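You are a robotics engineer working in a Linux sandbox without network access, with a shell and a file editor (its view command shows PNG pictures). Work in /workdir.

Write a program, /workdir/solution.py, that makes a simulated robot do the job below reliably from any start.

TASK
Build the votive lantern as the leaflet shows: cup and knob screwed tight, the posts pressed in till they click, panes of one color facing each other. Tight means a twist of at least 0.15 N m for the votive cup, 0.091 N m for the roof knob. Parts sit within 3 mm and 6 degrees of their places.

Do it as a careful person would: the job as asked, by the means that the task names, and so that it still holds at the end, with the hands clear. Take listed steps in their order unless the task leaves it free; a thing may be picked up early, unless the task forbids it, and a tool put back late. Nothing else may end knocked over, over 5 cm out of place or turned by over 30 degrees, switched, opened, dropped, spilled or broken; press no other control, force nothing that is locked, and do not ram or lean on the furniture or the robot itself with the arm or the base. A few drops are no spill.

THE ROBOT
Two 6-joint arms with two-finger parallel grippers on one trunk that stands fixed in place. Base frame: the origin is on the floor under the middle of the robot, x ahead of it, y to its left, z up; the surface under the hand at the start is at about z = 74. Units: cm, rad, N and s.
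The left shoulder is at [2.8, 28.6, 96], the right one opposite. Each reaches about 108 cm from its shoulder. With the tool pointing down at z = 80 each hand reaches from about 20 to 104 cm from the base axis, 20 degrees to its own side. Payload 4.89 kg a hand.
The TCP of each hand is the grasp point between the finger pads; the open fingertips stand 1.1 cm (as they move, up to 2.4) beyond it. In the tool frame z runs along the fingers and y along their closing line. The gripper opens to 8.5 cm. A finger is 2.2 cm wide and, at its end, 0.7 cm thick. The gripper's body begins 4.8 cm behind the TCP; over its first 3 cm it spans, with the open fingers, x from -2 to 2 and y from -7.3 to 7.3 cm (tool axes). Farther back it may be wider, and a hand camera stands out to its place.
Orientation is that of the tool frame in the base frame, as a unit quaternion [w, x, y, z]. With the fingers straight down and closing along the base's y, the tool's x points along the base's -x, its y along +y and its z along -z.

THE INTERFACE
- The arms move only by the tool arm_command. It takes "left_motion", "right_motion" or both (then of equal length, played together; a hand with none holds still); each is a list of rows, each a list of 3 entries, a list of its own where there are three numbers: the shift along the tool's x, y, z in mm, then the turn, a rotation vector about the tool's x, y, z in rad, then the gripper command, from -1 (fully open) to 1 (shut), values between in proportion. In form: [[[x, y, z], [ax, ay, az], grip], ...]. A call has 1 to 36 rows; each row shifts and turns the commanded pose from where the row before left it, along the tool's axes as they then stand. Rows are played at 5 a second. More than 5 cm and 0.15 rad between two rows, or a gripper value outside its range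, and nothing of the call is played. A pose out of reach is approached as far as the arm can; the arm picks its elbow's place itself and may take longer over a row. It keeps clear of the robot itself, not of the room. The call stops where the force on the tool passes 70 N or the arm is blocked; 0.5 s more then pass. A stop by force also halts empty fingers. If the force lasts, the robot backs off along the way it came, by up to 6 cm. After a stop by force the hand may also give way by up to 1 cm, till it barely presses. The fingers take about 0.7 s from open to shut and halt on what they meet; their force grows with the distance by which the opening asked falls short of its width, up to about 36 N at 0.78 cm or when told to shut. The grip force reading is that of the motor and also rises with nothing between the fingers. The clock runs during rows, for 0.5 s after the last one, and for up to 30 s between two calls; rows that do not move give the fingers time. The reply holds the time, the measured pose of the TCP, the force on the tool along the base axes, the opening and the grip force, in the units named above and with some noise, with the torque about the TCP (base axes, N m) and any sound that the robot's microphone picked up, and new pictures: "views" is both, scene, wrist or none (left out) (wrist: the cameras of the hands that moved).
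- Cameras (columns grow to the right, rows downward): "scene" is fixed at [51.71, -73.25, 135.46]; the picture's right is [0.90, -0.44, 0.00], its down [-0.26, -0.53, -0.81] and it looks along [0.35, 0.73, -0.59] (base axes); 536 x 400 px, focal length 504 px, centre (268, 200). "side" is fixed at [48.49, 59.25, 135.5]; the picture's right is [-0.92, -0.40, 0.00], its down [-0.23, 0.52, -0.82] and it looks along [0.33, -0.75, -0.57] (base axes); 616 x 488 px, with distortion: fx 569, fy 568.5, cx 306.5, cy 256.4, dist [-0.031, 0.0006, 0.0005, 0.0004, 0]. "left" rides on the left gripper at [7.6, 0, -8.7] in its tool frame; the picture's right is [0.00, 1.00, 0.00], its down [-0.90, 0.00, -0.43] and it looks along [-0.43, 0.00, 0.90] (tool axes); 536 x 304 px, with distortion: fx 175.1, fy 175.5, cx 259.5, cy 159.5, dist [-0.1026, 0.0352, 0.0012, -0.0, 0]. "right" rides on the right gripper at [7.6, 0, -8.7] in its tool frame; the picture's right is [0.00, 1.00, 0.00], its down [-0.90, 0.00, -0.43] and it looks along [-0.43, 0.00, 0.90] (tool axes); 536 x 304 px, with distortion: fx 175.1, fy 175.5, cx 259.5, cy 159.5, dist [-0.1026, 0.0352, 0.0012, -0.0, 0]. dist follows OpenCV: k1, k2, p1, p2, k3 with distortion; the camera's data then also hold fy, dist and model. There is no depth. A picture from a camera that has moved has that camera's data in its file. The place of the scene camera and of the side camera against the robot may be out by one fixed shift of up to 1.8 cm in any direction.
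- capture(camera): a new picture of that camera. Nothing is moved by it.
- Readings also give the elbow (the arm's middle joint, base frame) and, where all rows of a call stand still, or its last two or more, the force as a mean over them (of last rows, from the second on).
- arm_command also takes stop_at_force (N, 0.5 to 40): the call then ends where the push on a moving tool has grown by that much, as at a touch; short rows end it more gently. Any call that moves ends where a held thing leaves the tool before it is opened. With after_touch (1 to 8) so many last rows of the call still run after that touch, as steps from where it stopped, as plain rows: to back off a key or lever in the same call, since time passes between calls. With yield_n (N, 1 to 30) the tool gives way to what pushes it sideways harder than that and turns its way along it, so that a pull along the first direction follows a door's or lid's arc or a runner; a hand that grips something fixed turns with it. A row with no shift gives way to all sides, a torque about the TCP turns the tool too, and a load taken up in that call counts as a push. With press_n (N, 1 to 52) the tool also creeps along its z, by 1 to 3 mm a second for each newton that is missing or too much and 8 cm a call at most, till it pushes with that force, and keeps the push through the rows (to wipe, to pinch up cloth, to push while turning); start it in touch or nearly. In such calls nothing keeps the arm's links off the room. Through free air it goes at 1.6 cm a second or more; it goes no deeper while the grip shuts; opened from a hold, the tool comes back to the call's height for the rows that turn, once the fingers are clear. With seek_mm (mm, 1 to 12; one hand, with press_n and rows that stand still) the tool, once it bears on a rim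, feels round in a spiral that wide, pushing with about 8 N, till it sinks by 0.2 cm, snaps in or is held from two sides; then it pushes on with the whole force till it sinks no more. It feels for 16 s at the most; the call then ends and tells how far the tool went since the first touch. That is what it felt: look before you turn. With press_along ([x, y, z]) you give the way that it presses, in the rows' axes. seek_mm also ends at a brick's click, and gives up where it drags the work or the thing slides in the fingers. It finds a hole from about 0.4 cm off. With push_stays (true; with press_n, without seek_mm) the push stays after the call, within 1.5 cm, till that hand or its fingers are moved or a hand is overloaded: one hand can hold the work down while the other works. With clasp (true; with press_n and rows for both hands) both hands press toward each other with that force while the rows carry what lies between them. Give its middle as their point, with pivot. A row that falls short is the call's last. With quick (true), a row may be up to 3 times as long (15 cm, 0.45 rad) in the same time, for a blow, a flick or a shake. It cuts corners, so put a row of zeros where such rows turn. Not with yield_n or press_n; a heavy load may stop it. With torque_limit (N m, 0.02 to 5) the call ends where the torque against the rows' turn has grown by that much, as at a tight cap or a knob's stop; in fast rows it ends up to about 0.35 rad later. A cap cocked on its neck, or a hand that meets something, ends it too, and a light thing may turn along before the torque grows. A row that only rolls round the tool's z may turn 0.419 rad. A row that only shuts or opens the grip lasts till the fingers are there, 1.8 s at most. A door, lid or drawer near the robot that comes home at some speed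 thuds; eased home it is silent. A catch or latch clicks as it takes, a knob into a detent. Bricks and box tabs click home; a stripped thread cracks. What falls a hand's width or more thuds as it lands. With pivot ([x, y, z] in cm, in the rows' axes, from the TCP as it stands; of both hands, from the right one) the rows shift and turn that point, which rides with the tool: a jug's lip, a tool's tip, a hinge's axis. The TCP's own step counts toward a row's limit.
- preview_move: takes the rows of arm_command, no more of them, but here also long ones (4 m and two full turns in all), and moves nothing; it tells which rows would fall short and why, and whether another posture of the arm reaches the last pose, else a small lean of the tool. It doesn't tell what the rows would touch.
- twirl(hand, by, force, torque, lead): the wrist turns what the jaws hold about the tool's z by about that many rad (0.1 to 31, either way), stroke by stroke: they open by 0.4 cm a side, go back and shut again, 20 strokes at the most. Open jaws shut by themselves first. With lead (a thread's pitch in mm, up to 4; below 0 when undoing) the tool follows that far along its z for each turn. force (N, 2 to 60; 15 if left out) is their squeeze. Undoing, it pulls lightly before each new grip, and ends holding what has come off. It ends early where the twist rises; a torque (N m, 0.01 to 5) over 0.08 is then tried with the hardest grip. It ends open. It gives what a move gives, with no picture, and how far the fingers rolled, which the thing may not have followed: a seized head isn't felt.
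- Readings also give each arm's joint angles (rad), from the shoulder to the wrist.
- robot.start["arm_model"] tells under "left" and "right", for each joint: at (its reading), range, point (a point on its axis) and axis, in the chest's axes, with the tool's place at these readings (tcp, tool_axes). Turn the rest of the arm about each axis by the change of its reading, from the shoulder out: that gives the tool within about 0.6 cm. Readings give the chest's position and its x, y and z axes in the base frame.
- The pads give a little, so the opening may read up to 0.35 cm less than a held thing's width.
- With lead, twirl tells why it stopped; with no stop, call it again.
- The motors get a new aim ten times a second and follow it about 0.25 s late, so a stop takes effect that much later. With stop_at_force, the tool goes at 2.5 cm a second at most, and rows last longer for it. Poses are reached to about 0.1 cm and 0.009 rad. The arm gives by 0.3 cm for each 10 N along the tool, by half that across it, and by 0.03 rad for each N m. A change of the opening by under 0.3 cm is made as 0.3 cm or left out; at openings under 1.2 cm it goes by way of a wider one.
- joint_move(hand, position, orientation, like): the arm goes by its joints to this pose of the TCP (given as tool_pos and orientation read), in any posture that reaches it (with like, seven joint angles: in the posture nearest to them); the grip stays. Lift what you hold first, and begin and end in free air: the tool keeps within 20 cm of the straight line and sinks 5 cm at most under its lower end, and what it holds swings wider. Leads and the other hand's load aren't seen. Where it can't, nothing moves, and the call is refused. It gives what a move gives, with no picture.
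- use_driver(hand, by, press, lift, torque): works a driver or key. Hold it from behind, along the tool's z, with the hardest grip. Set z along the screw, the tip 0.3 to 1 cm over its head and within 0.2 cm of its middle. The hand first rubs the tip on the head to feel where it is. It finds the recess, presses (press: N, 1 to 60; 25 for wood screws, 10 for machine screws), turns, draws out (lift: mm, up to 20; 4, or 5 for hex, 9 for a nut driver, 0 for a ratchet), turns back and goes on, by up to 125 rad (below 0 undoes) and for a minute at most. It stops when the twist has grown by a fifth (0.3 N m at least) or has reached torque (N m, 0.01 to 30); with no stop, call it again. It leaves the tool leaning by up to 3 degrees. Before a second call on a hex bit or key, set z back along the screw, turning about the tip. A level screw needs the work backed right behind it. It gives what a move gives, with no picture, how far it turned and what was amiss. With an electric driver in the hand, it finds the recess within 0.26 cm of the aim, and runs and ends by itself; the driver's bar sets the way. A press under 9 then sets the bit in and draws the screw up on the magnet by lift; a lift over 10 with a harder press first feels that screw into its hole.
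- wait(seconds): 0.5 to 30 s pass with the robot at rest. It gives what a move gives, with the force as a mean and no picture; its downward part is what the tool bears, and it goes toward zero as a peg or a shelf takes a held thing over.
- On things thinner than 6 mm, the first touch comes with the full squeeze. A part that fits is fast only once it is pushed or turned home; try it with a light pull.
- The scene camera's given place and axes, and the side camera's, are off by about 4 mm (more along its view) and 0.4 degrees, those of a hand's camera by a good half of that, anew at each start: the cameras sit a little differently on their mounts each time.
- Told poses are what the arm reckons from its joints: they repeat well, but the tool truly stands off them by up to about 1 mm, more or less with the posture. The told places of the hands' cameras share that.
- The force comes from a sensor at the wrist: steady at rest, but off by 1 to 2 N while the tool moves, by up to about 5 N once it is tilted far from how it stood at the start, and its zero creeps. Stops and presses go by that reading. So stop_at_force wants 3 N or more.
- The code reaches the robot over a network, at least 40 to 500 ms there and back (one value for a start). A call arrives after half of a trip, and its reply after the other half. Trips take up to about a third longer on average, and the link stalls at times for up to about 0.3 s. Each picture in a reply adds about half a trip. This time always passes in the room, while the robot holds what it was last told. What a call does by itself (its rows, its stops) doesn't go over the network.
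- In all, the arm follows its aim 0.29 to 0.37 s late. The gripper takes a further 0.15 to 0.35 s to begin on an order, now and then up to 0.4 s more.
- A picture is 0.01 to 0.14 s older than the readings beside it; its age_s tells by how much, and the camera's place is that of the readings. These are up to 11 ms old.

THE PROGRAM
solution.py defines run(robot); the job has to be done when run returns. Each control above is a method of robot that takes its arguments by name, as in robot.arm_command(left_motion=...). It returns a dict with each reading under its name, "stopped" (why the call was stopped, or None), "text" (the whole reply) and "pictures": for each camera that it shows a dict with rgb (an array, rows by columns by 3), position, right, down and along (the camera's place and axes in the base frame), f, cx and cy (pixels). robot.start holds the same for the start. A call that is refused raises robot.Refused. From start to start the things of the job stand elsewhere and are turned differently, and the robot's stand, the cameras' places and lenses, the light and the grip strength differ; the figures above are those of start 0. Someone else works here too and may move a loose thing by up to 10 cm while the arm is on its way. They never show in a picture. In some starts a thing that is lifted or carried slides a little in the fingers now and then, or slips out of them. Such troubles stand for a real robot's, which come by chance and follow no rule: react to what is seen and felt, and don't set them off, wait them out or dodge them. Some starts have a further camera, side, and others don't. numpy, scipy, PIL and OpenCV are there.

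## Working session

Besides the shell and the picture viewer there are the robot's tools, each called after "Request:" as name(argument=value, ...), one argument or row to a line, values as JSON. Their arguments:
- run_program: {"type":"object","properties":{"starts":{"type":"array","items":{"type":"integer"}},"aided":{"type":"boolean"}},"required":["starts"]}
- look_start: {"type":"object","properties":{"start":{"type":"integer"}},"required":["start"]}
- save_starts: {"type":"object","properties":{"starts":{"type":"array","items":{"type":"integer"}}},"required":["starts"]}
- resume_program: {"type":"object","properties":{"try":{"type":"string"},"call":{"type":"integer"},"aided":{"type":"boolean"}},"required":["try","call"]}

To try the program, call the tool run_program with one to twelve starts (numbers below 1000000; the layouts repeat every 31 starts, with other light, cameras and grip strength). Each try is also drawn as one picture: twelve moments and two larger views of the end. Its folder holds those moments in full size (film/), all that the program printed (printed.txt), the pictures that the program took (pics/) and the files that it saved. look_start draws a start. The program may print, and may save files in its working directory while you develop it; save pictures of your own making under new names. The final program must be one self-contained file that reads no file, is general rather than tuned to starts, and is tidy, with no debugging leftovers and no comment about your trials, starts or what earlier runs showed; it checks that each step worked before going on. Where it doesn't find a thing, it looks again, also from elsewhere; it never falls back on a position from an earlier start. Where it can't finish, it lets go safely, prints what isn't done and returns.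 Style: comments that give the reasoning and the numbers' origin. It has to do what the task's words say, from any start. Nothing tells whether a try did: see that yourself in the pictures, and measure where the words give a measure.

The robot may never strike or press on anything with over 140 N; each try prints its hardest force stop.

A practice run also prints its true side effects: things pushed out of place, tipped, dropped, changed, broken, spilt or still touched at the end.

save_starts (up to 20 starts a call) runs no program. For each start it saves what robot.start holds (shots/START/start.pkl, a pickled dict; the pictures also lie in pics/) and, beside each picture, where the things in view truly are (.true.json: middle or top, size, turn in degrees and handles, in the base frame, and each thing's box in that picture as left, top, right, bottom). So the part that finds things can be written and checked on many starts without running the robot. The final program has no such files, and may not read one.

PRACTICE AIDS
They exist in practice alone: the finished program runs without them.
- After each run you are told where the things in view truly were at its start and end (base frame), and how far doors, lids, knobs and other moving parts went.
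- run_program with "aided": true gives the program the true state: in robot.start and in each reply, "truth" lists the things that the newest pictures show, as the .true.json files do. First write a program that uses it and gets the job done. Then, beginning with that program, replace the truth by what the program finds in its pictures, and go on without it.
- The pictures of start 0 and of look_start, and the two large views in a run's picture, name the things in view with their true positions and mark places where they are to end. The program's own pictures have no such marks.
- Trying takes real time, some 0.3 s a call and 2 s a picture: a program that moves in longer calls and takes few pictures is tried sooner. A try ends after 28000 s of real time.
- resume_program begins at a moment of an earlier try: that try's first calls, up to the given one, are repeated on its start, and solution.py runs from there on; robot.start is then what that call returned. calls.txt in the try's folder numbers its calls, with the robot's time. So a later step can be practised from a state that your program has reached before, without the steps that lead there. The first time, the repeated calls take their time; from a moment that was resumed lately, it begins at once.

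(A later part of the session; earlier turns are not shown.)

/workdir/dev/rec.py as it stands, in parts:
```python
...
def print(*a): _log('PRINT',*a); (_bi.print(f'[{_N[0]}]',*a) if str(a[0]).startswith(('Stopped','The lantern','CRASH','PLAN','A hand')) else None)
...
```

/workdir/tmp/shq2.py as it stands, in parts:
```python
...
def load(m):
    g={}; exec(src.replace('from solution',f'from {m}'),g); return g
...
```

```bash
cd /workdir; cat dev/src/70_handle.py
```

```text
# ------------------------------------------------------ picking and placing

# A way to pinch a part: the point between the pads and the closing lines (both in the
# part's frame), how far under that point the fingertips reach, the width between the
# pads, the opening asked, how far short of its seat the part must be let go, and a cost.
Hold = collections.namedtuple("Hold", "centre closings sink width asked short cost",
                              defaults=(0, 0, 0))
# The first hold is the usual one; the others serve where a part is far off or has fallen.
# A pane that is held by its edges is let go early, since the fingers would meet the posts.
PANE_HOLDS = [Hold((x, 0, 8.5), ALONG_Y, 1.5, 0.3, cost=2 * abs(x)) for x in (0, -2, 2)] + [
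    Hold((0, 0, z), ALONG_X, sink, 7.6, asked=7.3, short=11.8 - z, cost=14 - z - sink)
    for z in (8, 6.5, 5, 3, 1) for sink in (0.8, 0.3)]
HOLDS = {
    CUP: [Hold((0, 0, 2.4), ANY_WAY, 1.4, 4.5), Hold((0, 0, 2.4), ANY_WAY, 0.2, 4.5, cost=4)],
    CANDLE: [Hold((0, 0, 3.3), ANY_WAY, 1.1, 3.8, asked=3.45),   # wax gets half the squeeze
             Hold((0, 0, 2.0), [UP, -UP], 0.5, 4.05, asked=3.7, cost=4)],
    POST: [Hold((0, 0, 8.5), SQUARELY, 1.4, 1.6)]
    + [Hold((0, 0, z), SQUARELY, 0.6, 1.6, cost=3 + abs(z - 8)) for z in (10, 8, 5.5, 3, 1)],
    ORANGE_PANE: PANE_HOLDS,
    GREEN_PANE: PANE_HOLDS,
    FRAME: [Hold(4.55 * way + 0.6 * UP, [way, -way], 0.4, 2.1) for way in SQUARELY],
    ROOF: [Hold((0, 0, 4.2), ANY_WAY, 0.75, 3.4)],
    KNOB: [Hold((0, 0, 1.4), ANY_WAY, 1.15, 2.55)]
    + [Hold(0.5 * way + UP, [across, -across], 0.3, 2.55, cost=4)
       for way, across in zip(ANY_WAY, np.roll(ANY_WAY, 6, axis=0))]
    + [Hold(0.5 * way + UP, [UP, -UP], 0.3, 2.05, cost=4) for way in SQUARELY]}
LEANS = (0, 0.15, -0.15, 0.3, -0.3, 0.45, -0.45, 0.6, -0.6, 0.75, -0.75, 0.9, -0.9)

# Shifts along the tool's x and y for the tries at a seat; sight is good to 1 or 2 mm.
ASIDES = ((0, 0), (0, 0), (0.18, 0), (-0.18, 0), (0, 0.14), (0, -0.14))


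class Grasp(collections.namedtuple("Grasp", "arm hold in_hand hover seat")):
    """A plan for a move; hover is the height at which the fingers are clear of the part."""

    @property
    def short(self):
        """How far over its seat the part is let go; it has to be well inside by then."""
        return self.hold.short if self.hold.short < self.seat.entry - 2.5 else 0


class Seat:
    """A place for a part: a pose on a carrier, or on the table if that is None.

    entry is the height over it of the face on which the part lands if it misses, and
    rest the height at which it lies before it is screwed or pressed home. rim tells
    that a part that is off the middle catches with its outer edge.
    """

    def __init__(self, shape, carrier, local, entry=1.0, rest=0.0, rim=False):
        self.shape, self.carrier, self.local = shape, carrier, local
        self.entry, self.rest, self.rim = entry, rest, rim
        self.over = entry + SLACK.get(shape, 0) + 1.5   # here even a part that slid hangs free
        self.tolerance = min(0.5, 0.6 * (entry - rest))

    @property
    def at(self):
        return self.carrier.at @ self.local if self.carrier else self.local

    def poses(self):
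        """All the poses in which a part is at home there."""
        ways = WAYS[self.shape] or len(ANY_WAY)
        return [self.at @ pose(yaw=2 * math.pi * k / ways) for k in range(ways)]

    def nearest(self, part):
        """The pose at home that is most like the part's present one."""
        yaw, ways = yaw_of(inverse(self.at) @ part.at), WAYS[self.shape]
        return self.at @ pose(yaw=yaw - wrap(yaw, 2 * math.pi / ways) if ways else yaw)

    def resting(self, part):
        """The part's pose when it has just been set down here."""
        return shifted(self.nearest(part), UP * self.rest)

    def holds(self, part):
        """Whether a part is believed to lie here, at any height between resting and home."""
        error = inverse(self.nearest(part)) @ part.at
        error[2, 3] -= np.clip(error[2, 3], 0, self.rest)
        return np.linalg.norm(error[:3, 3]) < 0.45 and np.linalg.norm(rotvec(error)) < 0.12

    def take(self, part):
        part.at = self.resting(part)
        part.ride_on(self.carrier)


class Handler(Workplace):
    """Moves one part at a time to its seat, and makes good what goes wrong on the way."""

    def __init__(self, robot):
        super().__init__(robot)
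        self.failed = []   # grasps that went wrong with the present part; others are tried first

    # ---- choosing a grasp

    def choose_grasp(self, part, seat):
        """The hand and hold that reach both a part and a seat most easily, or None."""
        heights = carry(part.at, part.shape.corners)[:, 2]
        options = []
        for arm, hold, lean in itertools.product(self.arms, HOLDS[part.shape], LEANS):
            point = carry(part.at, hold.centre)
            point[2] = max(point[2] - hold.sink, heights.min() + min(0.2, np.ptp(heights) / 8))
            hover = heights.max() - point[2] + 2.5
            for closing in hold.closings @ part.at[:3, :3].T:
                if abs(closing[2]) > 0.45:
                    continue
                tool = pinch(point, closing, lean, hold.width)
                lift = max(hover, 3.5 + SLACK.get(part.shape, 0))
                cost = strain(arm.side, [tool, shifted(tool, UP * lift)])
                if cost < math.inf:
                    cost += hold.cost + 0.3 * (arm is not self.busy) + 10 * abs(closing[2])
                    cost += 0.02 * max(-arm.side * point[1], 0)   # reaching across the other arm
                    in_hand = inverse(tool) @ part.at
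                    cost += 2 * sum(old.arm is arm and np.allclose(old.in_hand, in_hand, atol=0.1)
                                    for old in self.failed)
                    options.append((cost, Grasp(arm, hold, in_hand, hover, seat), tool))
        spaces = {arm: self.space(arm, part) for arm in self.arms}
        own = Space(1, [part], self.parking(self.arms[1]))
        best, least = None, math.inf
        for cost, grasp, tool in sorted(options, key=lambda option: option[0]):
            if cost > least - 0.3:
                break
            cost += self.pick_cost(spaces[grasp.arm], own, tool, grasp)
            if cost < least:
                cost += self.choose_home(spaces[grasp.arm], grasp, grasp.in_hand, tool)[0]
            if cost < least:
                best, least = grasp, cost
        return best

    @staticmethod
    def pick_cost(space, own, tool, grasp):
        """The cost of a tool pose at a part, by the room on the way down to it."""
        opening = min(grasp.hold.width + 2.0, WIDE_OPEN)
        way = [shifted(tool, UP * height) for height in np.linspace(0, grasp.hover, 4)]
        # The hand has to be free on the way, when shut, and wide open for the picture from above.
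        gap = min([space.clearance(at, opening, floor=0.6) for at in way]
                  + [space.clearance(tool, max(grasp.hold.width - 1, 0), floor=1.5)]
                  + [space.clearance(shifted(way[-1], UP * k), WIDE_OPEN) - 0.5 for k in (0, 4, 8)])
        if gap < -0.1 or min(own.gap(hand_shape(opening), at) for at in way) < 0.1:
            return math.inf
        return 2 * max(1.2 - gap, 0) + 15 * (gap < 0.25)   # brushing past is the last resort

    @staticmethod
    def choose_home(space, grasp, in_hand, start):
        """The cheapest of a seat's poses for a part held in this way, as (cost, pose)."""
        options = []
        for home in grasp.seat.poses():
            goal = home @ inverse(in_hand)
            ends = [shifted(goal, UP * height) for height in (grasp.short, grasp.seat.over)]
            cost = strain(space.side, ends)
            options.append((cost + 0.1 * np.linalg.norm(rotvec(inverse(start) @ goal)), goal, home))
        best, opening = (math.inf, None), min(grasp.hold.width + 1.2, WIDE_OPEN)
        for cost, goal, home in sorted(options, key=lambda option: option[0]):
            if cost >= best[0]:
                break
            # The fingers need room to open there.
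            gap = min(space.clearance(shifted(goal, UP * ((grasp.short or grasp.seat.rest) + k)),
                                      opening, floor=0.3) for k in (0, 1.5, 3))
            cost += math.inf if gap < 0.08 else 2 * max(0.8 - gap, 0)
            if cost < best[0]:
                best = (cost, home)
        return best

    def spare_seat(self, part):
        """A free place near the robot, where a part that lies awkwardly is easy to take again."""
        points = self.space(self.arms[0], part).points[:, :2]
        spots = np.array(list(itertools.product(range(56, 72, 3), range(-39, 40, 3))), float)
        merit = (np.minimum(cdist(spots, points).min(axis=1), 14)
                 - 0.05 * np.linalg.norm(spots - part.middle()[:2], axis=1))
        stands = part.shape in WIDE_PARTS or (part.shape not in SLACK and lean_of(part.at) < 0.5)
        spot = np.r_[spots[merit.argmax()], 0]
        stance = tipped(part.shape, 0 if stands else QUARTER, math.pi, spot)
        # The fingertips may well reach the top before the part does.
        return Seat(part.shape, None, stance, entry=2.0, rest=1.0)

    # ---- picking

    def shove(self, part):
        """Moves a part that no hand can take 6 cm toward the open, with shut fingers.

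        They come down behind it if there is room, or else on top of it.
        """
        skin = carry(part.at, part.shape.skin)
        top = skin[skin[:, 2] > skin[:, 2].max() - 1]
        spaces = {arm: self.space(arm, part) for arm in self.arms}

        def room(way):
            """The gaps on the way; the middle of the top, which both hands reach, is preferred."""
            ahead = [shifted(part.at, k * way) for k in (1, 2, 4, 6)]
            return (sum(spaces[self.arms[0]].gap(part.shape, at) for at in ahead)
                    - 0.1 * np.linalg.norm(ahead[-1][:2, 3] - [70, 0]))

        # The better half of the ways includes those along the thing that the part lies against.
        ways = sorted(ANY_WAY, key=room, reverse=True)[:len(ANY_WAY) // 2 + 1]
        for share, way, lean, arm, closing in itertools.product(
                (1, 0.6, 0), ways, LEANS, self.arms, ANY_WAY):
            back = share * (((top.mean(axis=0) - top) @ way).max() + 1.4)
            point = top.mean(axis=0) - back * way
            point[2] = max(top[:, 2].max() - 0.3 - 1.2 * share, TABLE + 0.1)
            start, stroke = pinch(point, closing, lean, 0), (back + 6) * way
            stops = [shifted(start, by) for by in (UP * 4, 0, stroke / 2, stroke)]
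            if (strain(arm.side, stops) < math.inf
                    and all(spaces[arm].clearance(at, 0.0, floor=1) > 0.2 for at in stops)
                    and spaces[arm].open_above(stops[0], 0.0)):
                arm.fingers(0)
                self.travel(arm, stops[0])
                arm.feel(start)
                # The last millimetre of give makes the pads drag what they stand on.
                arm.feel(shifted(arm.aim, stroke - UP * 0.1), force=8)
                arm.rise(6)
                return self.find_again(part, [shifted(part.at, 6 * way)])

    def approach(self, part, seat):
        """Brings a hand over a part and makes sure of its place; gives the grasp."""
        confirmed = False   # glare can hide a part that other pictures have just shown there
        for _ in range(6):
            grasp = self.choose_grasp(part, seat) or self.choose_grasp(part, self.spare_seat(part))
            if grasp is None:
                stuck = part.at
                self.find_again(part, [stuck])
                if apart(stuck, part.at) < 0.5:
                    self.shove(part)
                raise Trouble(f"no hand could take the {part.name} as it lay")
            planned, whole = part.at, part.carrier or part
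            grasp.arm.fingers(WIDE_OPEN)
            hover = shifted(planned @ inverse(grasp.in_hand), UP * grasp.hover)
            view = self.view_from(grasp.arm, hover)
            if not (self.refit(whole, view) or confirmed):
                self.find_again(whole)
            elif not (self.refit(part, view, play=0.15) or confirmed):
                self.find_again(part, [part.at])
            elif apart(planned, part.at) < 1.0:
                return grasp
            confirmed = apart(planned, part.at) < 0.5
        raise Trouble(f"the {part.name} could not be made out from close by")

    def pick(self, part, grasp):
        """Takes a part in the fingers and lifts it clear."""
        arm, hold = grasp.arm, grasp.hold
        tool = part.at @ inverse(grasp.in_hand)
        arm.fingers(min(hold.width + 2.0, WIDE_OPEN))
        arm.go(shifted(tool, UP * grasp.hover))
        flat = carry(part.at, part.shape.corners)[:, 2].max() < TABLE + 0.6
        touched = arm.feel(shifted(tool, -UP * 0.8 * flat), force=5)
        if touched and apart(arm.tool, tool) > 0.6:
            raise Trouble(f"the fingers met something over the {part.name}")
        if touched:
            # The tips grow longer as they shut, and are to end just at the top.
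            arm.go(shifted(arm.aim, UP * 0.5 * (fingertip(hold.width) - fingertip(arm.opening))))
        arm.fingers(hold.asked)
        if not hold.asked + 0.12 < arm.read("opening") or abs(arm.opening - hold.width) > 0.45:
            raise Trouble(f"the fingers closed to {arm.opening} cm on the {part.name}")
        arm.held, arm.in_hand = part, grasp.in_hand
        part.ride_on(None)
        arm.rise(3.5 + SLACK.get(part.shape, 0))

    # ---- placing

    def measure_held(self, arm, view, loose):
        """Corrects the pose of the held part, which can slide down between the pads.

        The camera sees a long part nearly end on, so its slide is left to touch, and a
        small shift of the others is put down to the picture's errors. With loose, a
        slide to the side and a swing are allowed for as well, and any shift counts.
        """
        part, before = arm.held, arm.held.at
        if part.shape in SLACK and not loose:
            return
        closing = arm.tool[:3, 1]
        level = unit(np.cross(closing, UP))
        play = (0.3 if loose else 0.05, 0.04, 0.15 if part.shape in SLACK else 1.0,
                0.004, 0.03 if loose else 0.004,
                0.05 if part.shape is ROOF else 0.004)   # its round boss can turn between the pads
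        share, tried = fit_closely(part, view, self.known, play, 1.5,
                                   axes=np.array([level, closing, np.cross(level, closing)]).T)
        if share > 0.3 and tried >= 10 and (loose or apart(before, part.at) > 0.35):
            arm.in_hand = inverse(arm.tool) @ part.at
        part.at = arm.tool @ arm.in_hand

    def line_up(self, grasp, loose):
        """Brings the held part over its seat by sight; gives the tool's pose at the seat."""
        arm, part, seat = grasp.arm, grasp.arm.held, grasp.seat
        stand = self.base if seat.carrier is self.roof else seat.carrier
        wide = part.shape in WIDE_PARTS
        for attempt in range(6):
            _, home = self.choose_home(self.space(arm), grasp, arm.in_hand, arm.aim)
            if home is None:
                raise Trouble(f"the {part.name} can't be brought to its place as it is held")
            hover = shifted(home @ inverse(arm.in_hand), UP * seat.over)
            if stand and wide and attempt == 0:
                self.sight_past(arm, hover)
                continue
            view = self.view_from(arm, hover)
            self.measure_held(arm, view, loose or wide)
            if stand and not wide and not self.refit(stand, view):
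                self.find_again(stand)
                continue
            if seat.carrier is self.roof:
                self.refit(self.roof, view, play=0.15)
            goal = seat.nearest(part) @ inverse(arm.in_hand)
            error = inverse(arm.tool) @ shifted(goal, UP * seat.over)
            if np.linalg.norm(error[:3, 3]) < 0.3 and np.linalg.norm(rotvec(error)) < 0.025:
                return goal
        raise Trouble(f"the {part.name} could not be lined up with its place")

    def sight_past(self, arm, hover):
        """A wide part hides the lantern under it, so that is looked at from beside."""
        for aside in ([-9, 0, 0], [0, 13, 0], [0, -13, 0]):
            at = shifted(hover, (hover[:3, :3] @ aside) * [1, 1, 0] + UP * 2)
            if (strain(arm.side, [at]) < math.inf
                    and self.space(arm).clearance(at, arm.opening, self.loads(arm)) > 1):
                view = self.view_from(arm, at)
                self.measure_held(arm, view, True)
                if self.refit(self.base, view) > 40:
                    return
        self.find_again(self.base)

    def lower(self, grasp, goal):
        """Lowers the held part by touch; gives how high over its seat it came to rest.

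        Where it catches, it gives way to the push from the side, and moves off
        the rim that it bears on, which the torque at the wrist locates.
        """
        arm, part, seat, short = grasp.arm, grasp.arm.held, grasp.seat, grasp.short
        arm.go(shifted(goal, UP * seat.over))
        zero = arm.wrench()
        for _ in range(7):
            arm.feel(shifted(goal, UP * (short or -0.8)), force=7)
            height = arm.tool[2, 3] - goal[2, 3] - (short or seat.rest)
            if height < seat.tolerance:
                break
            if part.shape in THREADED and seat.carrier and self.caught(arm, zero):
                return 0.0
            arm.play([shifted(arm.aim, -UP * 0.3)])
            force, torque = arm.wrench() - zero
            torque = 100 * torque - np.cross((part.at - arm.tool)[:3, 3], force)
            contact = np.cross(UP, torque) / max(force[2], 4)
            aside = np.clip(0.03 * force, -0.12, 0.12) * [1, 1, 0]
            if seat.rim and np.linalg.norm(contact) > 0.8:
                aside -= 0.06 * unit(contact)
            goal = shifted(goal, aside)
            arm.go(shifted(goal, UP * (arm.tool[2, 3] - goal[2, 3] + 0.3)))
            if np.linalg.norm(aside) < 0.03 and force[2] > 3:
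                break
        return height

    @staticmethod
    def caught(arm, zero):
        """Whether a held part has caught its thread: a light pull then lifts what is under it.

        Height can't tell, since a miss lies only 3 mm higher and a part may slide that much.
        The roof, which is the lighter load, weighs 2 N; the wrist is steady to about 0.3 N.
        """
        start = arm.aim
        arm.rise(0.5)
        pull = (zero - arm.wrench())[0, 2]
        arm.go(start)
        return pull > 1.0

    def entered(self, grasp, height):
        """Whether a part that came to rest at a height over its seat is in it.

        A long part may have slid down in the fingers. Where it stands on the face round
        its seat, that gives its length under them, and a picture the place of its foot.
        """
        arm, part, seat = grasp.arm, grasp.arm.held, grasp.seat
        if height < seat.tolerance or part.shape not in SLACK:
            return height < seat.tolerance
        slide = height + (grasp.short or seat.rest) - seat.entry
        if part.shape is POST and seat.carrier:
            # A socket is too shallow to tell a slide from a miss, so the face beside it is felt.
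            first = arm.tool
            beside = shifted(first, 0.6 * unit((seat.carrier.at - seat.at)[:3, 3] * [1, 1, 0]))
            arm.rise(seat.entry + 0.5)
            arm.go(shifted(beside, UP * (seat.entry + 0.5)))
            arm.feel(shifted(beside, -UP * seat.entry), force=7)
            slide += arm.tool[2, 3] - first[2, 3]
        elif slide < -0.35:
            return height < SLACK[part.shape]
        arm.in_hand = inverse(arm.tool) @ shifted(part.at, -UP * slide)
        self.measure_held(arm, arm.look(self.known), True)
        return False

    def push(self, arm, force):
        """Presses down in small steps till a click or a force, then eases off."""
        clicks, start = arm.clicks, arm.aim
        for _ in range(12):
            # The arm gives about 5 mm for 10 N, so a step adds some 6 N.
            arm.play([shifted(arm.aim, -UP * 0.3)] * 2)
            if arm.clicks > clicks or arm.read("contact_force")[2] > force:
                break
        arm.play(line(arm.aim, shifted(start, UP * (arm.tool[2, 3] - start[2, 3] + 0.1)), 0.5))

    def place(self, grasp):
        """Brings the held part into the grasp's seat and lets go."""
        arm, part, seat = grasp.arm, grasp.arm.held, grasp.seat
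        for attempt, aside in enumerate(ASIDES):
            goal = self.line_up(grasp, loose=attempt > 0)
            goal = shifted(goal, (goal[:3, :3] @ [*aside, 0]) * [1, 1, 0])
            height = self.lower(grasp, goal)
            if self.entered(grasp, height):
                break
            print(f"The {part.name} stopped {height:.1f} cm over its seat; trying again.")
            arm.rise(goal[2, 3] + seat.over - arm.aim[2, 3])
        else:
            raise Trouble(f"the {part.name} does not go into its place")
        if part.shape is POST and seat.carrier is self.base:
            self.push(arm, 20)
        arm.held = None
        arm.fingers(min(grasp.hold.width + 1.2, WIDE_OPEN))
        seat.take(part)
        arm.rise(grasp.hover + 1)

    # ---- the whole move

    def persist(self, tries, failure, attempt, *arguments):
        """Repeats an attempt till it tells of success; after a mishap the hand draws back."""
        for _ in range(tries):
            try:
                if attempt(*arguments):
                    return
            except Trouble as trouble:
                print(f"Trouble: {trouble}.")
                self.busy.fingers(min(self.busy.opening + 1.2, WIDE_OPEN))
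                self.busy.rise(min(5, 112 - self.busy.aim[2, 3]))
        raise Trouble(failure)

    def install(self, part, seat):
        """A part that has fallen may have to be moved and turned over several times."""
        self.failed = []
        failure = f"the {part.name} could not be put in its place"
        self.persist(12, failure, self.transfer, part, seat)

    def transfer(self, part, seat):
        """Moves a part toward its seat and sees where it ends; tells whether it is there."""
        grasp = self.approach(part, seat)
        arm = grasp.arm
        origin = Seat(part.shape, part.carrier, entry=1.7 if part.carrier else 1.0,
                      local=inverse(part.carrier.at) @ part.at if part.carrier else part.at)
        try:
            self.pick(part, grasp)
            self.place(grasp)
            arm.fingers(WIDE_OPEN)
            lost = grasp.seat is not seat or self.seen(part, arm.look(self.known)) is False
        except Trouble as trouble:
            print(f"Trouble: {trouble}.")
            self.failed.append(grasp)
            self.let_go(grasp._replace(seat=origin), part)
            lost = True
        if lost:
            self.find_again(part, [origin.resting(part), seat.resting(part)])
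        for place in (origin, seat):
            if place.carrier and place.holds(part):
                place.take(part)
        return seat.holds(part)

    def let_go(self, grasp, part):
        """Frees the hand after a mishap; a part that it still holds goes to the grasp's seat."""
        arm = grasp.arm
        try:
            if arm.held:
                arm.rise(2)
                self.place(grasp)
                return
        except Trouble:
            if arm.held:
                arm.held = None
                arm.feel(shifted(arm.aim, -UP * 25))
        arm.fingers(min(grasp.hold.width + 1.2, WIDE_OPEN))
        arm.rise(grasp.hover + 1)
        if not part.carrier:
            # Till it is seen, it is taken to have come straight down.
            lowest = carry(part.at, part.shape.corners)[:, 2].min()
            part.at = shifted(part.at, UP * (TABLE - lowest))
```

```bash
cd /workdir; cat dev/src/80_job.py dev/src/40_arm.py; head -c 1500 runs/040_start133/calls.txt; wc -l runs/040_start133/calls.txt
```

```text
# ----------------------------------------------------------------- the job

class Job(Handler):
    """The leaflet's steps. Heights of seats are over the foot of what carries them."""

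    def reach_lantern(self, point, width, closings, leans):
        """The arm and pose that pinch a point on the lantern most easily.

        The last 2 cm have to be straight down; higher up the hand may be drawn in.
        """
        options = []
        for arm, closing, lean in itertools.product(self.arms, closings, leans):
            tool = pinch(point, closing, lean, width)
            cost = strain(arm.side, [tool, shifted(tool, UP * 2)]) + 0.3 * (arm is not self.busy)
            options.append((cost, arm, tool))
        spaces = {arm: self.space(arm) for arm in self.arms}
        opening = round(width + 1.2, 1)
        for cost, arm, tool in sorted(options, key=lambda option: option[0]):
            if cost < math.inf and spaces[arm].clearance(shifted(tool, UP * 3), opening) > 0.2:
                return arm, tool
        raise Trouble("no hand reaches the lantern from above")

    def over_lantern(self, part, point, width, closings, leans):
        """Brings a hand over a point of a seated part by sight; gives it and the pose there."""
        for _ in range(4):
            arm, tool = self.reach_lantern(carry(part.at, point), width,
                                           closings @ part.at[:3, :3].T, leans)
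            before = part.at
            arm.fingers(WIDE_OPEN)
            view = self.view_from(arm, shifted(tool, UP * 5))
            if not self.refit(self.base, view):
                self.find_again(self.base)
            elif apart(before, part.at) < 1:
                if part.carrier is self.roof:
                    self.refit(self.roof, view, play=0.15)
                return arm, shifted(tool, carry(part.at, point) - carry(before, point))
        raise Trouble("the lantern could not be made out from close by")

    def press_post(self, post):
        """Presses a post on its shoulders; tells whether it clicked."""
        arm, tool = self.over_lantern(post, UP * SHOULDER, 0.9, SQUARELY, LEANS)
        clicks = arm.clicks
        arm.fingers(0.9)   # either side of the pin
        arm.go(within_reach(arm.side, shifted(tool, UP * 3)))
        if arm.feel(shifted(tool, -UP * 0.6)):
            self.push(arm, 52)
        arm.fingers(2.0)   # the push can fold the tips in against the pin
        arm.rise(4)
        return arm.clicks > clicks

    def screw(self, part, seat, turns, torque):
        """Turns a part that lies on its thread; tells whether it came tight after about its turns.

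        One that binds early is cocked, and is turned back. One that runs on has missed the
        thread. Neither is lifted while it is on its seat, since the thread may have caught.
        """
        hold = HOLDS[part.shape][0]
        arm, tool = self.over_lantern(part, hold.centre - UP * hold.sink, hold.width, ANY_WAY, [0])
        arm.fingers(hold.width + 1.6)
        arm.go(within_reach(arm.side, shifted(tool, UP * 3)))
        arm.feel(tool)
        start, turned, tight = arm.aim, 0, False

        def unwind():
            """Turns the open hand back, at the height that the thread has brought the part to."""
            sunk = np.clip(0.1 * turned, 0, seat.rest)
            arm.follow(self.space(arm).join([arm.aim, shifted(start, -UP * sunk)]))

        for _ in range(8):
            turned += arm.twirl(15)
            unwind()
            if arm.met_twist and turned < turns / 2:
                break
            tight = arm.met_twist and self.tighten(arm, part, torque)
            if tight or turned > turns + 3:
                break
        if not tight:
            print(f"The {part.name} is not tight after {turned:.1f} turns.")
            if arm.met_twist and turned < turns / 2:
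                arm.twirl(-2 * math.pi * (turned + 0.5))
        arm.fingers(WIDE_OPEN)
        arm.rise(5)
        if tight:
            part.at = seat.nearest(part)
        else:
            self.find_again(part, [seat.resting(part), seat.nearest(part)])
            if not seat.holds(part):
                self.install(part, seat)
            seat.take(part)
        return tight

    @staticmethod
    def tighten(arm, part, torque):
        """Turns on in small steps; tells whether the wrist read a third more than the torque."""
        zero, opening = arm.wrench(), arm.opening
        arm.fingers(0)
        # A push of some 8 N keeps the loose base from turning along.
        arm.play([shifted(arm.aim, -UP * 0.4)])
        for _ in range(30):
            twist = (arm.wrench() - zero)[1, 2]
            if twist > 1.33 * torque:
                print(f"The {part.name} is tight: {twist:.2f} N m.")
                break
            arm.play([arm.aim @ pose(yaw=0.05)])
        arm.play([shifted(arm.aim, UP * 0.4)])
        arm.fingers(opening)
        return twist > 1.33 * torque

    def fasten(self, part, seat, turns, torque):
        self.install(part, seat)
        failure = f"the {part.name} did not come tight"
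        self.persist(4, failure, self.screw, part, seat, turns, torque)

    # ---- the steps

    def fit_cup(self):
        seat = Seat(CUP, self.base, pose(UP * 3.0), rest=0.3)
        self.fasten(self.cup, seat, turns=2.8, torque=0.15)

    def fit_candle(self):
        self.install(self.candle, Seat(CANDLE, self.base, pose(UP * 4.6), entry=1.8, rim=True))

    def fit_posts(self):
        """The far sockets come first, so that no post stands in the way of the next."""
        seats = [Seat(POST, self.base, pose([x, y, 1.8]), entry=1.2, rest=0.13) for x, y in CORNERS]
        for post, seat in zip(sorted(self.posts, key=lambda post: post.at[0, 3]),
                              sorted(seats, key=lambda seat: -seat.at[0, 3])):
            clicks = sum(arm.clicks for arm in self.arms)
            self.install(post, seat)
            if sum(arm.clicks for arm in self.arms) == clicks:
                # The grip slips at about 24 N, which is too little for a stiff socket.
                self.persist(3, "a post did not click", self.press_post, post)
            post.at = seat.nearest(post)

    def fit_panes(self, shape, sides):
        panes = [pane for pane in self.panes if pane.shape is shape]
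        for pane, side in zip(sorted(panes, key=lambda pane: pane.at[0, 3]), sides):
            place = pose(yaw=side * QUARTER) @ pose([0, PITCH, 3.0])
            self.install(pane, Seat(shape, self.base, place, entry=9.7, rim=True))

    def fit_frame(self):
        self.install(self.frame, Seat(FRAME, self.base, pose(UP * 12.7)))

    def fit_roof(self):
        self.install(self.roof, Seat(ROOF, self.base, pose(UP * 13.2), entry=0.7, rim=True))

    def fit_knob(self):
        seat = Seat(KNOB, self.roof, pose(UP * 4.8), rest=0.5)
        self.fasten(self.knob, seat, turns=5.8, torque=0.091)

    def steps(self):
        return [("finding the parts", self.survey),
                ("the cup", self.fit_cup),
                ("the candle", self.fit_candle),
                ("the posts", self.fit_posts),
                ("the orange panes", lambda: self.fit_panes(ORANGE_PANE, (0, 2))),
                ("the green panes", lambda: self.fit_panes(GREEN_PANE, (1, 3))),
                ("the frame", self.fit_frame),
                ("the roof", self.fit_roof),
                ("the knob", self.fit_knob)]


def run(robot):
    job = Job(robot)
    left = job.steps()
    try:
        while left:
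            left[0][1]()
            left.pop(0)
        print("The lantern is built.")
    except Trouble as trouble:
        print(f"Stopped: {trouble}. Not done: {', '.join(name for name, _ in left)}.")
    try:
        if job.busy:
            job.park(job.busy)
    except Trouble as trouble:
        print(f"A hand is not parked: {trouble}.")
# -------------------------------------------------------------------- arms

# Link lengths, worked out from the joint axes of robot.start["arm_model"].
UPPER_ARM, FOREARM, WRIST_OFFSET, WRIST_LINK, TOOL_LENGTH = 42.5, 39.2, 13.4, 10.0, 24.2
LINK_RADIUS = 5.8   # covers the housings of the wrist and forearm
ROLL_LIMIT = 2.98   # the last joint ends at 3.05 rad either way
LEAST_SPARE = 0.5   # reach kept in hand, since a straight elbow moves poorly
WIDE_OPEN = 8.5


def shoulder(side):
    return np.array([6.0, 42.0 * side, 96.0])


def posture(side, tool):
    """For a tool pose: the reach to spare, the last joint's angle, points along the links."""
    fingers = tool[:3, 2]
    wrist = tool[:3, 3] - TOOL_LENGTH * fingers
    x, y, _ = wrist - shoulder(side)
    heading = math.atan2(y, x) + side * math.asin(min(WRIST_OFFSET / math.hypot(x, y), 1))
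    across = np.array([-math.sin(heading), math.cos(heading), 0])
    axis = unit(np.cross(fingers, across))
    roll = math.atan2(axis @ tool[:3, 1], -axis @ tool[:3, 0])
    knuckle = wrist - WRIST_LINK * axis
    end = knuckle + side * WRIST_OFFSET * across
    span = np.linalg.norm(end - shoulder(side))
    back = (shoulder(side) - end) / span
    cosine = (FOREARM ** 2 + span ** 2 - UPPER_ARM ** 2) / (2 * FOREARM * span)
    bend = math.acos(np.clip(cosine, -1, 1))
    forearm = back * math.cos(bend) + np.cross(across, back) * math.sin(bend)
    links = [wrist + 5 * fingers, wrist, wrist - 3 * fingers, (wrist + knuckle) / 2, knuckle,
             (knuckle + end) / 2] + [end + k * forearm for k in (0, 7, 14, 21, 28)]
    return UPPER_ARM + FOREARM - span, roll, np.array(links)


def within_reach(side, tool):
    """The pose, drawn in toward the shoulder if it lies beyond the arm's reach."""
    for _ in range(3):
        lack = LEAST_SPARE - posture(side, tool)[0]
        if lack > 0:
            tool = shifted(tool, lack * unit((shoulder(side) - tool[:3, 3]) * [1, 1, 0]))
    return tool


def heading_to(side, point):
    """The bearing of a point from a shoulder."""
    x, y, _ = point - shoulder(side)
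    return math.atan2(y, x)


def line(start, end, step=3.0, extra_turns=0):
    """Poses from start (left out) to end, spinning about the vertical on the way.

    They are at most step cm and 0.13 rad apart; a row may take 5 cm and 0.15 rad.
    """
    spin = yaw_of(end @ inverse(start))
    rest = rotvec(inverse(pose(yaw=spin) @ start) @ end)
    spin += 2 * math.pi * extra_turns
    count = max(1, math.ceil(apart(start, end) / step),
                math.ceil((abs(spin) + np.linalg.norm(rest)) / 0.13))
    return [pose(start[:3, 3] + share * (end - start)[:3, 3],
                 turn(UP * spin * share) @ start[:3, :3] @ turn(rest * share))
            for share in np.arange(1, count + 1) / count]


class Arm:
    """One arm. Rows add up on the commanded pose, so that is tracked here as the aim."""

    def __init__(self, robot, name):
        self.robot, self.name, self.side = robot, name, SIDE[name]
        self.camera = Camera()
        self.reply = robot.start
        self.aim = self.tool
        self.asked = WIDE_OPEN          # the opening that the fingers are told
        self.held = self.in_hand = None  # a part, and its pose in the tool frame
        self.clicks = 0
        self.met_twist = False           # whether the last twirl ended at a rising twist

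    def read(self, key):
        return self.reply[f"{self.name}_{key}"]

    @property
    def tool(self):
        w, x, y, z = self.read("orientation")
        return pose(self.read("tool_pos"), Rotation.from_quat([x, y, z, w]).as_matrix())

    @property
    def opening(self):
        return round(max(self.read("opening"), 0.0), 1)

    def call(self, control, **arguments):
        """Uses one of the robot's controls and takes in its reply."""
        try:
            self.reply = control(**arguments)
        except self.robot.Refused as refusal:
            self.aim = self.tool
            raise Trouble(f"a move of the {self.name} hand was refused: {refusal}") from refusal
        self.clicks += "snap" in self.reply["text"]
        if self.held:
            self.held.at = self.tool @ self.in_hand

    def play(self, poses, **options):
        """Goes through the poses; gives the reason if that was cut short, else None."""
        grip = 1 - 2 * self.asked / WIDE_OPEN
        for first in range(0, len(poses), 36):
            start, rows = self.aim, []
            for aim in poses[first:first + 36]:
                change = inverse(self.aim) @ aim
                rows.append([(10 * change[:3, 3]).tolist(), rotvec(change).tolist(), grip])
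                self.aim = aim
            self.call(self.robot.arm_command, **{f"{self.name}_motion": rows}, **options)
            stopped = self.reply["stopped"]
            if self.held and ("left the tool" in (stopped or "")
                              or self.read("opening") < self.asked + 0.12):
                self.aim, self.held, part = self.tool, None, self.held
                raise Trouble(f"the {part.name} slipped out of the {self.name} hand")
            if stopped and "row's line" in stopped:
                way = unit((self.aim - start)[:3, 3])
                self.aim = shifted(self.aim, way * (way @ (self.tool - self.aim)[:3, 3]))
                return stopped
            if stopped or "out of reach" in self.reply["text"]:
                self.aim = self.tool
                return stopped or "a pose was out of reach"
        return None

    def follow(self, poses):
        """A move through free air."""
        stopped = self.play(poses)
        if stopped:
            raise Trouble(f"the {self.name} hand was stopped: {stopped}")
        # The aim is only known from rounded readings; at rest in the air it is
        # drawn toward them, which keeps errors from adding up.
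        error = inverse(self.aim) @ self.tool
        self.aim = self.aim @ nudge(0.3 * np.r_[error[:3, 3], rotvec(error)])

    def go(self, goal, step=3.0):
        self.follow(line(self.aim, goal, step))

    def rise(self, height):
        self.go(within_reach(self.side, shifted(self.aim, UP * height)), step=1.0)

    def feel(self, goal, force=4.0):
        """Creeps toward a pose; tells whether a touch ended that."""
        stopped = self.play(line(self.aim, goal, step=0.3), stop_at_force=force)
        if stopped and "row's line" not in stopped:
            raise Trouble(f"the {self.name} hand was stopped: {stopped}")
        return bool(stopped)

    def fingers(self, opening):
        if opening != self.asked:
            self.asked = opening
            self.play([self.aim])

    def twirl(self, angle):
        """Screws by up to an angle, or undoes; gives how many turns it made."""
        # Both threads have a pitch of 1 mm, and run freely under 0.04 N m.
        limit = {"torque": 0.07} if angle > 0 else {}
        self.call(self.robot.twirl, hand=self.name, by=angle, force=20,
                  lead=math.copysign(1.0, angle), **limit)
        self.aim, self.asked = self.tool, self.opening
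        self.met_twist = "twist" in (self.reply["stopped"] or "")
        return abs(self.reply["fingers rolled"]) / (2 * math.pi)

    def wrench(self):
        """The force and the torque on the tool at rest, as two rows."""
        self.play([self.aim] * 3)
        return np.array([self.read("contact_force"), self.read("ft_torque")])

    def look(self, things):
        """A picture of this hand's camera, taken once the arm has come to rest."""
        self.play([self.aim] * 2, views="wrist")
        hand = Thing("hand", hand_shape(self.opening), self.tool)
        return View(self.reply["pictures"][self.name], self.camera, hand, things)


1 2.3 s arm_command
2 4.8 s arm_command
3 5.9 s arm_command
4 8.5 s arm_command
5 9.6 s arm_command
6 12.4 s arm_command
7 13.5 s arm_command
8 16.1 s arm_command
9 17.2 s arm_command
10 21.9 s arm_command
11 25.1 s arm_command
12 26.1 s arm_command
13 28.5 s arm_command
14 29.6 s arm_command
15 32.4 s arm_command
16 33.5 s arm_command
17 36.0 s arm_command
18 37.2 s arm_command
19 47.2 s arm_command
20 48.3 s arm_command
21 51.5 s arm_command
22 52.6 s arm_command
23 55.7 s arm_command
24 56.8 s arm_command
25 60.7 s arm_command
26 67.8 s arm_command
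27 68.9 s arm_command
28 72.1 s arm_command
29 73.2 s arm_command
30 76.4 s arm_command
31 77.5 s arm_command
32 82.0 s arm_command
33 83.1 s arm_command
34 84.7 s arm_command
35 85.6 s arm_command
36 89.7 s arm_command
37 91.7 s arm_command
38 93.2 s arm_command
39 97.8 s arm_command
40 98.9 s arm_command
41 99.9 s arm_command
42 101.2 s arm_command
43 103.5 s arm_command
44 104.6 s arm_command
45 106.5 s arm_command
46 108.0 s arm_command
47 109.2 s arm_command
48 110.9 s arm_command
49 112.0 s arm_command
50 113.5 s arm_command
51 114.4 s arm_command
52 117.3 s arm_command
53 177.7 s twirl
54 182.2 s arm_command
55 210.5 s twirl
56 211.8 s arm_command
57 213.1 s arm_command
58 215.3 s arm_command
59 216.2 s arm_command
60 217.5 s arm_command
61 218.4 s arm_command
62 219.7 s arm_command
63 220.6 s arm_command
64 221.9 s arm_command
65 222.8 s arm_command
66 224.1 s arm_command
67 225.0 s arm_command
68 226.3 s arm_command
69 1335 runs/040_start133/calls.txt
```

```bash
cd /workdir; cat tmp/mont.py; ls runs/040_start133/pics | grep png | sed 's/.png//' | sort -n | awk -F_ '$1>500 && $1<900' | tr '\n' ' '; python3 - <<'E'
import json,glob,os
for f in sorted(glob.glob('runs/040_start133/pics/*.json'),key=lambda f:int(os.path.basename(f).split('_')[0])):
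    n=int(os.path.basename(f).split('_')[0])
    if 500<n<800:
        d=json.load(open(f)); print(os.path.basename(f), [round(v,1) for v in d['position']])
E
```

```text
import sys,cv2,numpy as np,json,glob
run=sys.argv[1]; ims=[]
for n in sys.argv[2:]:
    f=glob.glob(f'runs/{run}/pics/{int(n):03d}_*.png')[0]; im=cv2.imread(f); j=json.load(open(f[:-4]+'.json'))
    im=cv2.resize(im[60:304,130:390],None,fx=1.7,fy=1.7,interpolation=cv2.INTER_CUBIC); cv2.putText(im,f"{n} {j['position']}",(4,16),0,0.5,(0,255,255),1); ims.append(im)
while len(ims)%3: ims.append(ims[0]*0)
cv2.imwrite('tmp/a.png',np.vstack([np.hstack(ims[i:i+3]) for i in range(0,len(ims),3)]))
502_right 504_right 506_right 510_left 512_left 514_left 517_right 519_right 521_right 523_right 525_right 527_right 529_right 533_left 535_left 537_left 539_left 542_right 544_right 546_right 548_right 550_right 552_right 557_left 559_left 561_left 563_left 565_left 567_left 569_left 571_left 573_left 575_left 578_left 580_left 582_left 584_left 587_right 589_right 591_right 593_right 596_left 598_left 600_left 603_right 606_right 608_right 610_right 612_right 614_right 616_right 619_left 621_left 623_left 625_left 627_left 629_left 631_left 635_right 637_right 639_right 643_left 645_left 647_left 649_left 651_left 653_left 655_left 657_left 659_left 661_left 664_left 666_left 668_left 670_left 673_right 675_right 677_right 679_right 682_left 684_left 686_left 689_right 691_right 693_right 696_right 698_right 700_right 702_right 705_left 707_left 709_left 711_left 714_right 716_right 718_right 720_right 722_right 724_right 729_left 731_left 733_left 735_left 737_left 739_left 741_left 743_left 745_left 747_left 749_left 751_left 753_left 755_left 758_right 761_right 763_right 765_right 768_left 770_left 772_left 775_right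 777_right 779_right 781_right 783_right 785_right 787_right 790_left 792_left 794_left 797_left 800_right 802_right 804_right 806_right 808_right 810_right 814_left 816_left 818_left 820_left 822_left 824_left 826_left 828_left 831_left 833_left 835_left 837_left 839_left 841_left 844_right 846_right 848_right 850_right 853_left 855_left 857_left 860_right 862_right 864_right 866_right 868_right 870_right 873_right 876_left 878_left 880_left 882_left 884_left 886_left 888_left 891_right 893_right 895_right 899_left 502_right.json [74.4, -30.2, 109.5]
504_right.json [70.8, -6.2, 108.0]
506_right.json [52.3, -5.2, 109.7]
510_left.json [84.9, 29.6, 97.1]
512_left.json [76.2, 24.1, 97.1]
514_left.json [81.2, 15.1, 97.1]
517_right.json [95.3, -42.3, 100.9]
519_right.json [87.7, -49.3, 101.0]
521_right.json [94.0, -57.4, 101.0]
523_right.json [42.4, -20.2, 109.6]
525_right.json [64.5, -44.2, 109.6]
527_right.json [71.6, -18.2, 106.0]
529_right.json [62.3, 7.8, 109.6]
533_left.json [42.4, 20.1, 109.5]
535_left.json [64.3, 43.9, 109.7]
537_left.json [71.5, 17.9, 106.0]
539_left.json [62.3, -8.0, 109.7]
542_right.json [92.3, -20.6, 102.3]
544_right.json [86.6, -29.3, 102.3]
546_right.json [94.8, -35.6, 102.3]
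548_right.json [93.3, -23.2, 100.9]
550_right.json [87.4, -31.6, 100.9]
552_right.json [95.3, -38.2, 100.9]
557_left.json [83.4, 29.5, 89.5]
559_left.json [84.8, 29.4, 109.6]
561_left.json [76.2, 23.9, 109.6]
563_left.json [81.1, 14.9, 109.6]
565_left.json [84.9, 29.4, 97.1]
567_left.json [76.2, 23.9, 97.1]
569_left.json [81.0, 14.8, 97.2]
571_left.json [84.8, 29.5, 93.5]
573_left.json [76.1, 23.9, 93.5]
575_left.json [81.0, 14.8, 93.6]
578_left.json [54.3, 30.0, 109.7]
580_left.json [74.4, 30.0, 109.7]
582_left.json [70.9, 5.9, 108.0]
584_left.json [52.4, 5.0, 109.6]
587_right.json [54.5, -30.2, 109.8]
589_right.json [74.5, -30.2, 109.7]
591_right.json [70.9, -6.2, 108.0]
593_right.json [52.5, -5.2, 109.7]
596_left.json [84.8, 29.6, 96.8]
598_left.json [76.2, 24.1, 96.9]
600_left.json [81.1, 15.0, 96.9]
603_right.json [95.3, -42.4, 101.1]
606_right.json [87.6, -49.4, 101.1]
608_right.json [94.0, -57.4, 101.1]
610_right.json [42.4, -20.2, 109.5]
612_right.json [64.4, -44.2, 109.6]
614_right.json [71.6, -18.2, 106.0]
616_right.json [62.4, 7.8, 109.6]
619_left.json [42.5, 20.0, 109.6]
621_left.json [64.5, 44.0, 109.6]
623_left.json [71.6, 17.9, 105.9]
625_left.json [62.5, -7.9, 109.6]
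627_left.json [84.7, 29.6, 96.5]
629_left.json [76.0, 24.0, 96.5]
631_left.json [80.9, 14.9, 96.5]
635_right.json [92.3, -20.6, 102.0]
637_right.json [86.6, -29.1, 102.0]
639_right.json [94.8, -35.5, 102.0]
643_left.json [83.5, 29.6, 89.5]
645_left.json [84.9, 29.4, 109.6]
647_left.json [76.2, 23.9, 109.6]
649_left.json [81.0, 14.9, 109.6]
651_left.json [84.9, 29.5, 96.8]
653_left.json [76.2, 23.9, 96.8]
655_left.json [81.1, 14.9, 96.9]
657_left.json [85.0, 29.5, 93.2]
659_left.json [76.2, 24.0, 93.2]
661_left.json [81.2, 14.8, 93.3]
664_left.json [54.5, 30.1, 109.7]
666_left.json [74.5, 30.1, 109.7]
668_left.json [70.9, 6.0, 108.0]
670_left.json [52.5, 5.0, 109.7]
673_right.json [54.4, -30.1, 109.7]
675_right.json [74.4, -30.1, 109.7]
677_right.json [70.8, -6.2, 108.0]
679_right.json [52.5, -5.1, 109.7]
682_left.json [84.8, 29.7, 97.0]
684_left.json [76.2, 24.1, 97.0]
686_left.json [81.1, 15.1, 97.0]
689_right.json [95.4, -42.6, 100.7]
691_right.json [87.8, -49.5, 100.7]
693_right.json [94.1, -57.7, 100.7]
696_right.json [42.5, -20.2, 109.7]
698_right.json [64.5, -44.1, 109.7]
700_right.json [71.7, -18.1, 106.1]
702_right.json [62.3, 7.8, 109.8]
705_left.json [42.4, 20.0, 109.6]
707_left.json [64.3, 44.0, 109.6]
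709_left.json [71.6, 17.9, 106.0]
711_left.json [62.4, -8.1, 109.7]
714_right.json [92.5, -20.5, 102.2]
716_right.json [86.7, -29.0, 102.2]
718_right.json [94.8, -35.5, 102.1]
720_right.json [93.4, -23.4, 101.0]
722_right.json [87.4, -31.7, 101.0]
724_right.json [95.2, -38.3, 101.0]
729_left.json [83.5, 29.5, 89.5]
731_left.json [84.8, 29.4, 109.6]
733_left.json [76.1, 23.9, 109.6]
735_left.json [81.0, 14.8, 109.7]
737_left.json [84.8, 29.5, 97.2]
739_left.json [76.1, 23.9, 97.1]
741_left.json [81.0, 14.8, 97.1]
743_left.json [85.0, 29.3, 93.2]
745_left.json [76.2, 23.8, 93.3]
747_left.json [81.2, 14.7, 93.3]
749_left.json [54.4, 29.9, 109.7]
751_left.json [74.4, 30.0, 109.7]
753_left.json [70.9, 5.9, 108.0]
755_left.json [52.5, 5.0, 109.7]
758_right.json [54.5, -30.1, 109.6]
761_right.json [74.4, -30.2, 109.6]
763_right.json [70.9, -6.1, 107.9]
765_right.json [52.5, -5.2, 109.6]
768_left.json [84.9, 29.6, 97.0]
770_left.json [76.3, 24.0, 97.0]
772_left.json [81.2, 15.0, 97.0]
775_right.json [95.2, -42.5, 101.1]
777_right.json [87.6, -49.4, 101.1]
779_right.json [94.0, -57.6, 101.1]
781_right.json [42.5, -20.1, 109.8]
783_right.json [64.4, -44.2, 109.7]
785_right.json [71.7, -18.1, 106.2]
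787_right.json [62.5, 7.8, 109.7]
790_left.json [42.5, 20.0, 109.5]
792_left.json [64.5, 44.0, 109.6]
794_left.json [71.7, 18.0, 105.9]
797_left.json [62.3, -7.9, 109.6]
```

```bash
cd /workdir; python3 - <<'E'
import json,glob,os
for f in sorted(glob.glob('runs/040_start133/pics/*.json'),key=lambda f:int(os.path.basename(f).split('_')[0])):
    n=int(os.path.basename(f).split('_')[0])
    if 370<n<500:
        d=json.load(open(f)); print(os.path.basename(f), [round(v,2) for v in d['position']])
E
sed -n 395,490p runs/040_start133/calls.txt | awk '{printf "%s:%s ",$1,$2}'
```

```text
371_left.json [55.31, -19.01, 104.91]
373_left.json [55.27, -18.67, 104.83]
376_left.json [55.57, -18.3, 104.8]
384_left.json [84.77, 29.41, 109.57]
386_left.json [76.12, 23.86, 109.62]
388_left.json [81.11, 14.81, 109.65]
390_left.json [84.79, 29.43, 96.9]
392_left.json [76.11, 23.85, 96.88]
395_left.json [81.04, 14.79, 96.89]
397_left.json [84.78, 29.42, 93.1]
399_left.json [76.14, 23.89, 93.03]
401_left.json [81.06, 14.81, 93.15]
403_left.json [54.35, 30.0, 109.63]
405_left.json [74.37, 29.9, 109.61]
407_left.json [70.81, 5.95, 108.01]
409_left.json [52.42, 5.06, 109.67]
413_right.json [54.42, -30.13, 109.52]
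415_right.json [74.45, -30.18, 109.6]
417_right.json [70.89, -6.1, 107.89]
419_right.json [52.36, -5.13, 109.58]
422_left.json [84.88, 29.63, 96.81]
424_left.json [76.2, 24.11, 96.81]
426_left.json [81.15, 15.03, 96.83]
430_right.json [95.25, -42.57, 100.83]
432_right.json [87.54, -49.43, 100.78]
434_right.json [93.86, -57.6, 100.94]
436_right.json [42.49, -20.15, 109.69]
438_right.json [64.44, -44.3, 109.57]
440_right.json [71.67, -18.22, 106.01]
442_right.json [62.4, 7.76, 109.66]
445_left.json [42.42, 20.0, 109.49]
448_left.json [64.36, 44.1, 109.54]
450_left.json [71.57, 17.99, 105.96]
452_left.json [62.36, -8.01, 109.58]
455_right.json [93.85, -24.84, 99.66]
457_right.json [87.75, -33.09, 99.63]
459_right.json [95.59, -39.88, 99.65]
461_right.json [92.67, -21.69, 101.79]
463_right.json [86.86, -30.18, 101.8]
465_right.json [94.92, -36.55, 101.75]
470_left.json [83.6, 29.59, 89.63]
472_left.json [84.77, 29.42, 109.79]
474_left.json [76.11, 23.85, 109.79]
476_left.json [81.03, 14.8, 109.76]
478_left.json [84.82, 29.46, 97.04]
480_left.json [76.11, 23.93, 97.05]
482_left.json [81.05, 14.83, 97.02]
484_left.json [85.03, 29.19, 93.67]
487_left.json [76.28, 23.63, 93.69]
489_left.json [81.2, 14.57, 93.64]
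491_left.json [54.39, 29.97, 109.73]
493_left.json [74.44, 30.02, 109.72]
495_left.json [70.83, 6.05, 108.0]
497_left.json [52.38, 5.0, 109.6]
395:929.2 396:930.3 397:933.5 398:934.6 399:940.6 400:944.0 401:945.1 402:948.7 403:949.8 404:953.1 405:954.2 406:957.4 407:958.5 408:965.7 409:971.3 410:972.4 411:975.5 412:976.7 413:979.8 414:980.9 415:987.9 416:989.0 417:992.2 418:993.3 419:996.5 420:997.6 421:1001.4 422:1007.3 423:1012.6 424:1013.7 425:1016.3 426:1017.4 427:1020.6 428:1021.7 429:1024.8 430:1026.0 431:1031.9 432:1033.0 433:1036.2 434:1037.3 435:1040.5 436:1041.6 437:1051.7 438:1052.8 439:1055.9 440:1057.0 441:1060.2 442:1061.3 443:1068.9 444:1070.0 445:1072.6 446:1073.7 447:1076.5 448:1077.6 449:1080.1 450:1081.2 451:1086.3 452:1089.5 453:1090.6 454:1093.1 455:1094.2 456:1097.0 457:1098.1 458:1100.6 459:1101.7 460:1107.7 461:1112.6 462:1113.7 463:1116.9 464:1118.0 465:1121.2 466:1122.3 467:1131.8 468:1136.9 469:1138.0 470:1141.2 471:1142.3 472:1145.5 473:1146.6 474:1152.0 475:1153.1 476:1156.7 477:1157.8 478:1161.0 479:1162.1 480:1165.2 481:1166.3 482:1172.3 483:1175.7 484:1176.8 485:1180.3 486:1181.5 487:1184.7 488:1185.8 489:1188.9 490:1190.0 
```

```bash
cd /workdir; python3 - <<'E'
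import json,glob,os
for f in sorted(glob.glob('runs/040_start133/pics/*.json'),key=lambda f:int(os.path.basename(f).split('_')[0])):
    n=int(os.path.basename(f).split('_')[0])
    if 300<n<386:
        d=json.load(open(f)); print(os.path.basename(f), [round(v,2) for v in d['position']], {k:v for k,v in d.items() if k in('t','time','call')})
E
sed -n 315,395p runs/040_start133/calls.txt | awk '{printf "%s:%s ",$1,$2}'; cat runs/040_start133/pics/371_left.json
```

```text
301_right.json [56.48, -18.83, 100.54] {}
309_right.json [56.37, -18.81, 102.58] {}
311_right.json [59.45, 1.0, 93.11] {}
318_right.json [65.2, -22.84, 105.77] {}
320_right.json [57.39, -27.16, 103.62] {}
328_right.json [57.26, -27.26, 107.27] {}
331_left.json [75.05, 25.06, 88.49] {}
338_left.json [55.24, -20.79, 104.78] {}
351_left.json [55.21, -20.75, 104.73] {}
353_left.json [55.24, -20.46, 104.88] {}
365_left.json [55.24, -20.13, 104.89] {}
367_left.json [55.16, -19.73, 104.84] {}
369_left.json [55.18, -19.38, 104.88] {}
371_left.json [55.31, -19.01, 104.91] {}
373_left.json [55.27, -18.67, 104.83] {}
376_left.json [55.57, -18.3, 104.8] {}
384_left.json [84.77, 29.41, 109.57] {}
315:742.8 316:744.9 317:745.8 318:747.1 319:748.0 320:748.9 321:750.2 322:751.1 323:752.0 324:753.0 325:754.1 326:755.5 327:756.6 328:758.1 329:759.2 330:760.6 331:761.7 332:763.1 333:764.2 334:765.7 335:766.8 336:768.4 337:773.4 338:774.5 339:775.9 340:777.8 341:779.3 342:782.6 343:783.7 344:786.8 345:787.9 346:791.1 347:792.2 348:798.1 349:799.2 350:802.4 351:803.5 352:806.7 353:807.8 354:817.1 355:818.2 356:821.4 357:822.5 358:825.6 359:826.7 360:837.6 361:838.7 362:841.2 363:842.4 364:845.1 365:846.2 366:848.8 367:849.9 368:854.7 369:858.0 370:859.1 371:861.4 372:862.5 373:865.3 374:866.4 375:869.0 376:870.1 377:876.0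 378:881.0 379:882.1 380:885.2 381:886.3 382:889.5 383:890.6 384:900.1 385:905.2 386:906.3 387:909.5 388:910.6 389:913.8 390:914.9 391:920.2 392:921.4 393:924.9 394:926.0 395:929.2 {"position": [55.31, -19.01, 104.91], "right": [0.2548, 0.967, -0.0009], "down": [0.8002, -0.2104, 0.5616], "along": [0.5428, -0.1438, -0.8274], "f": 175.1, "cx": 259.5, "cy": 159.5, "fy": 175.5, "dist": [-0.1026, 0.0352, 0.0012, -0.0, 0], "model": "radial", "age_s": 0.039}
```

```bash
cd /workdir; python3 tmp/mont.py 040_start133 328 338 351 353 365 376
```

```text
(no output)
```

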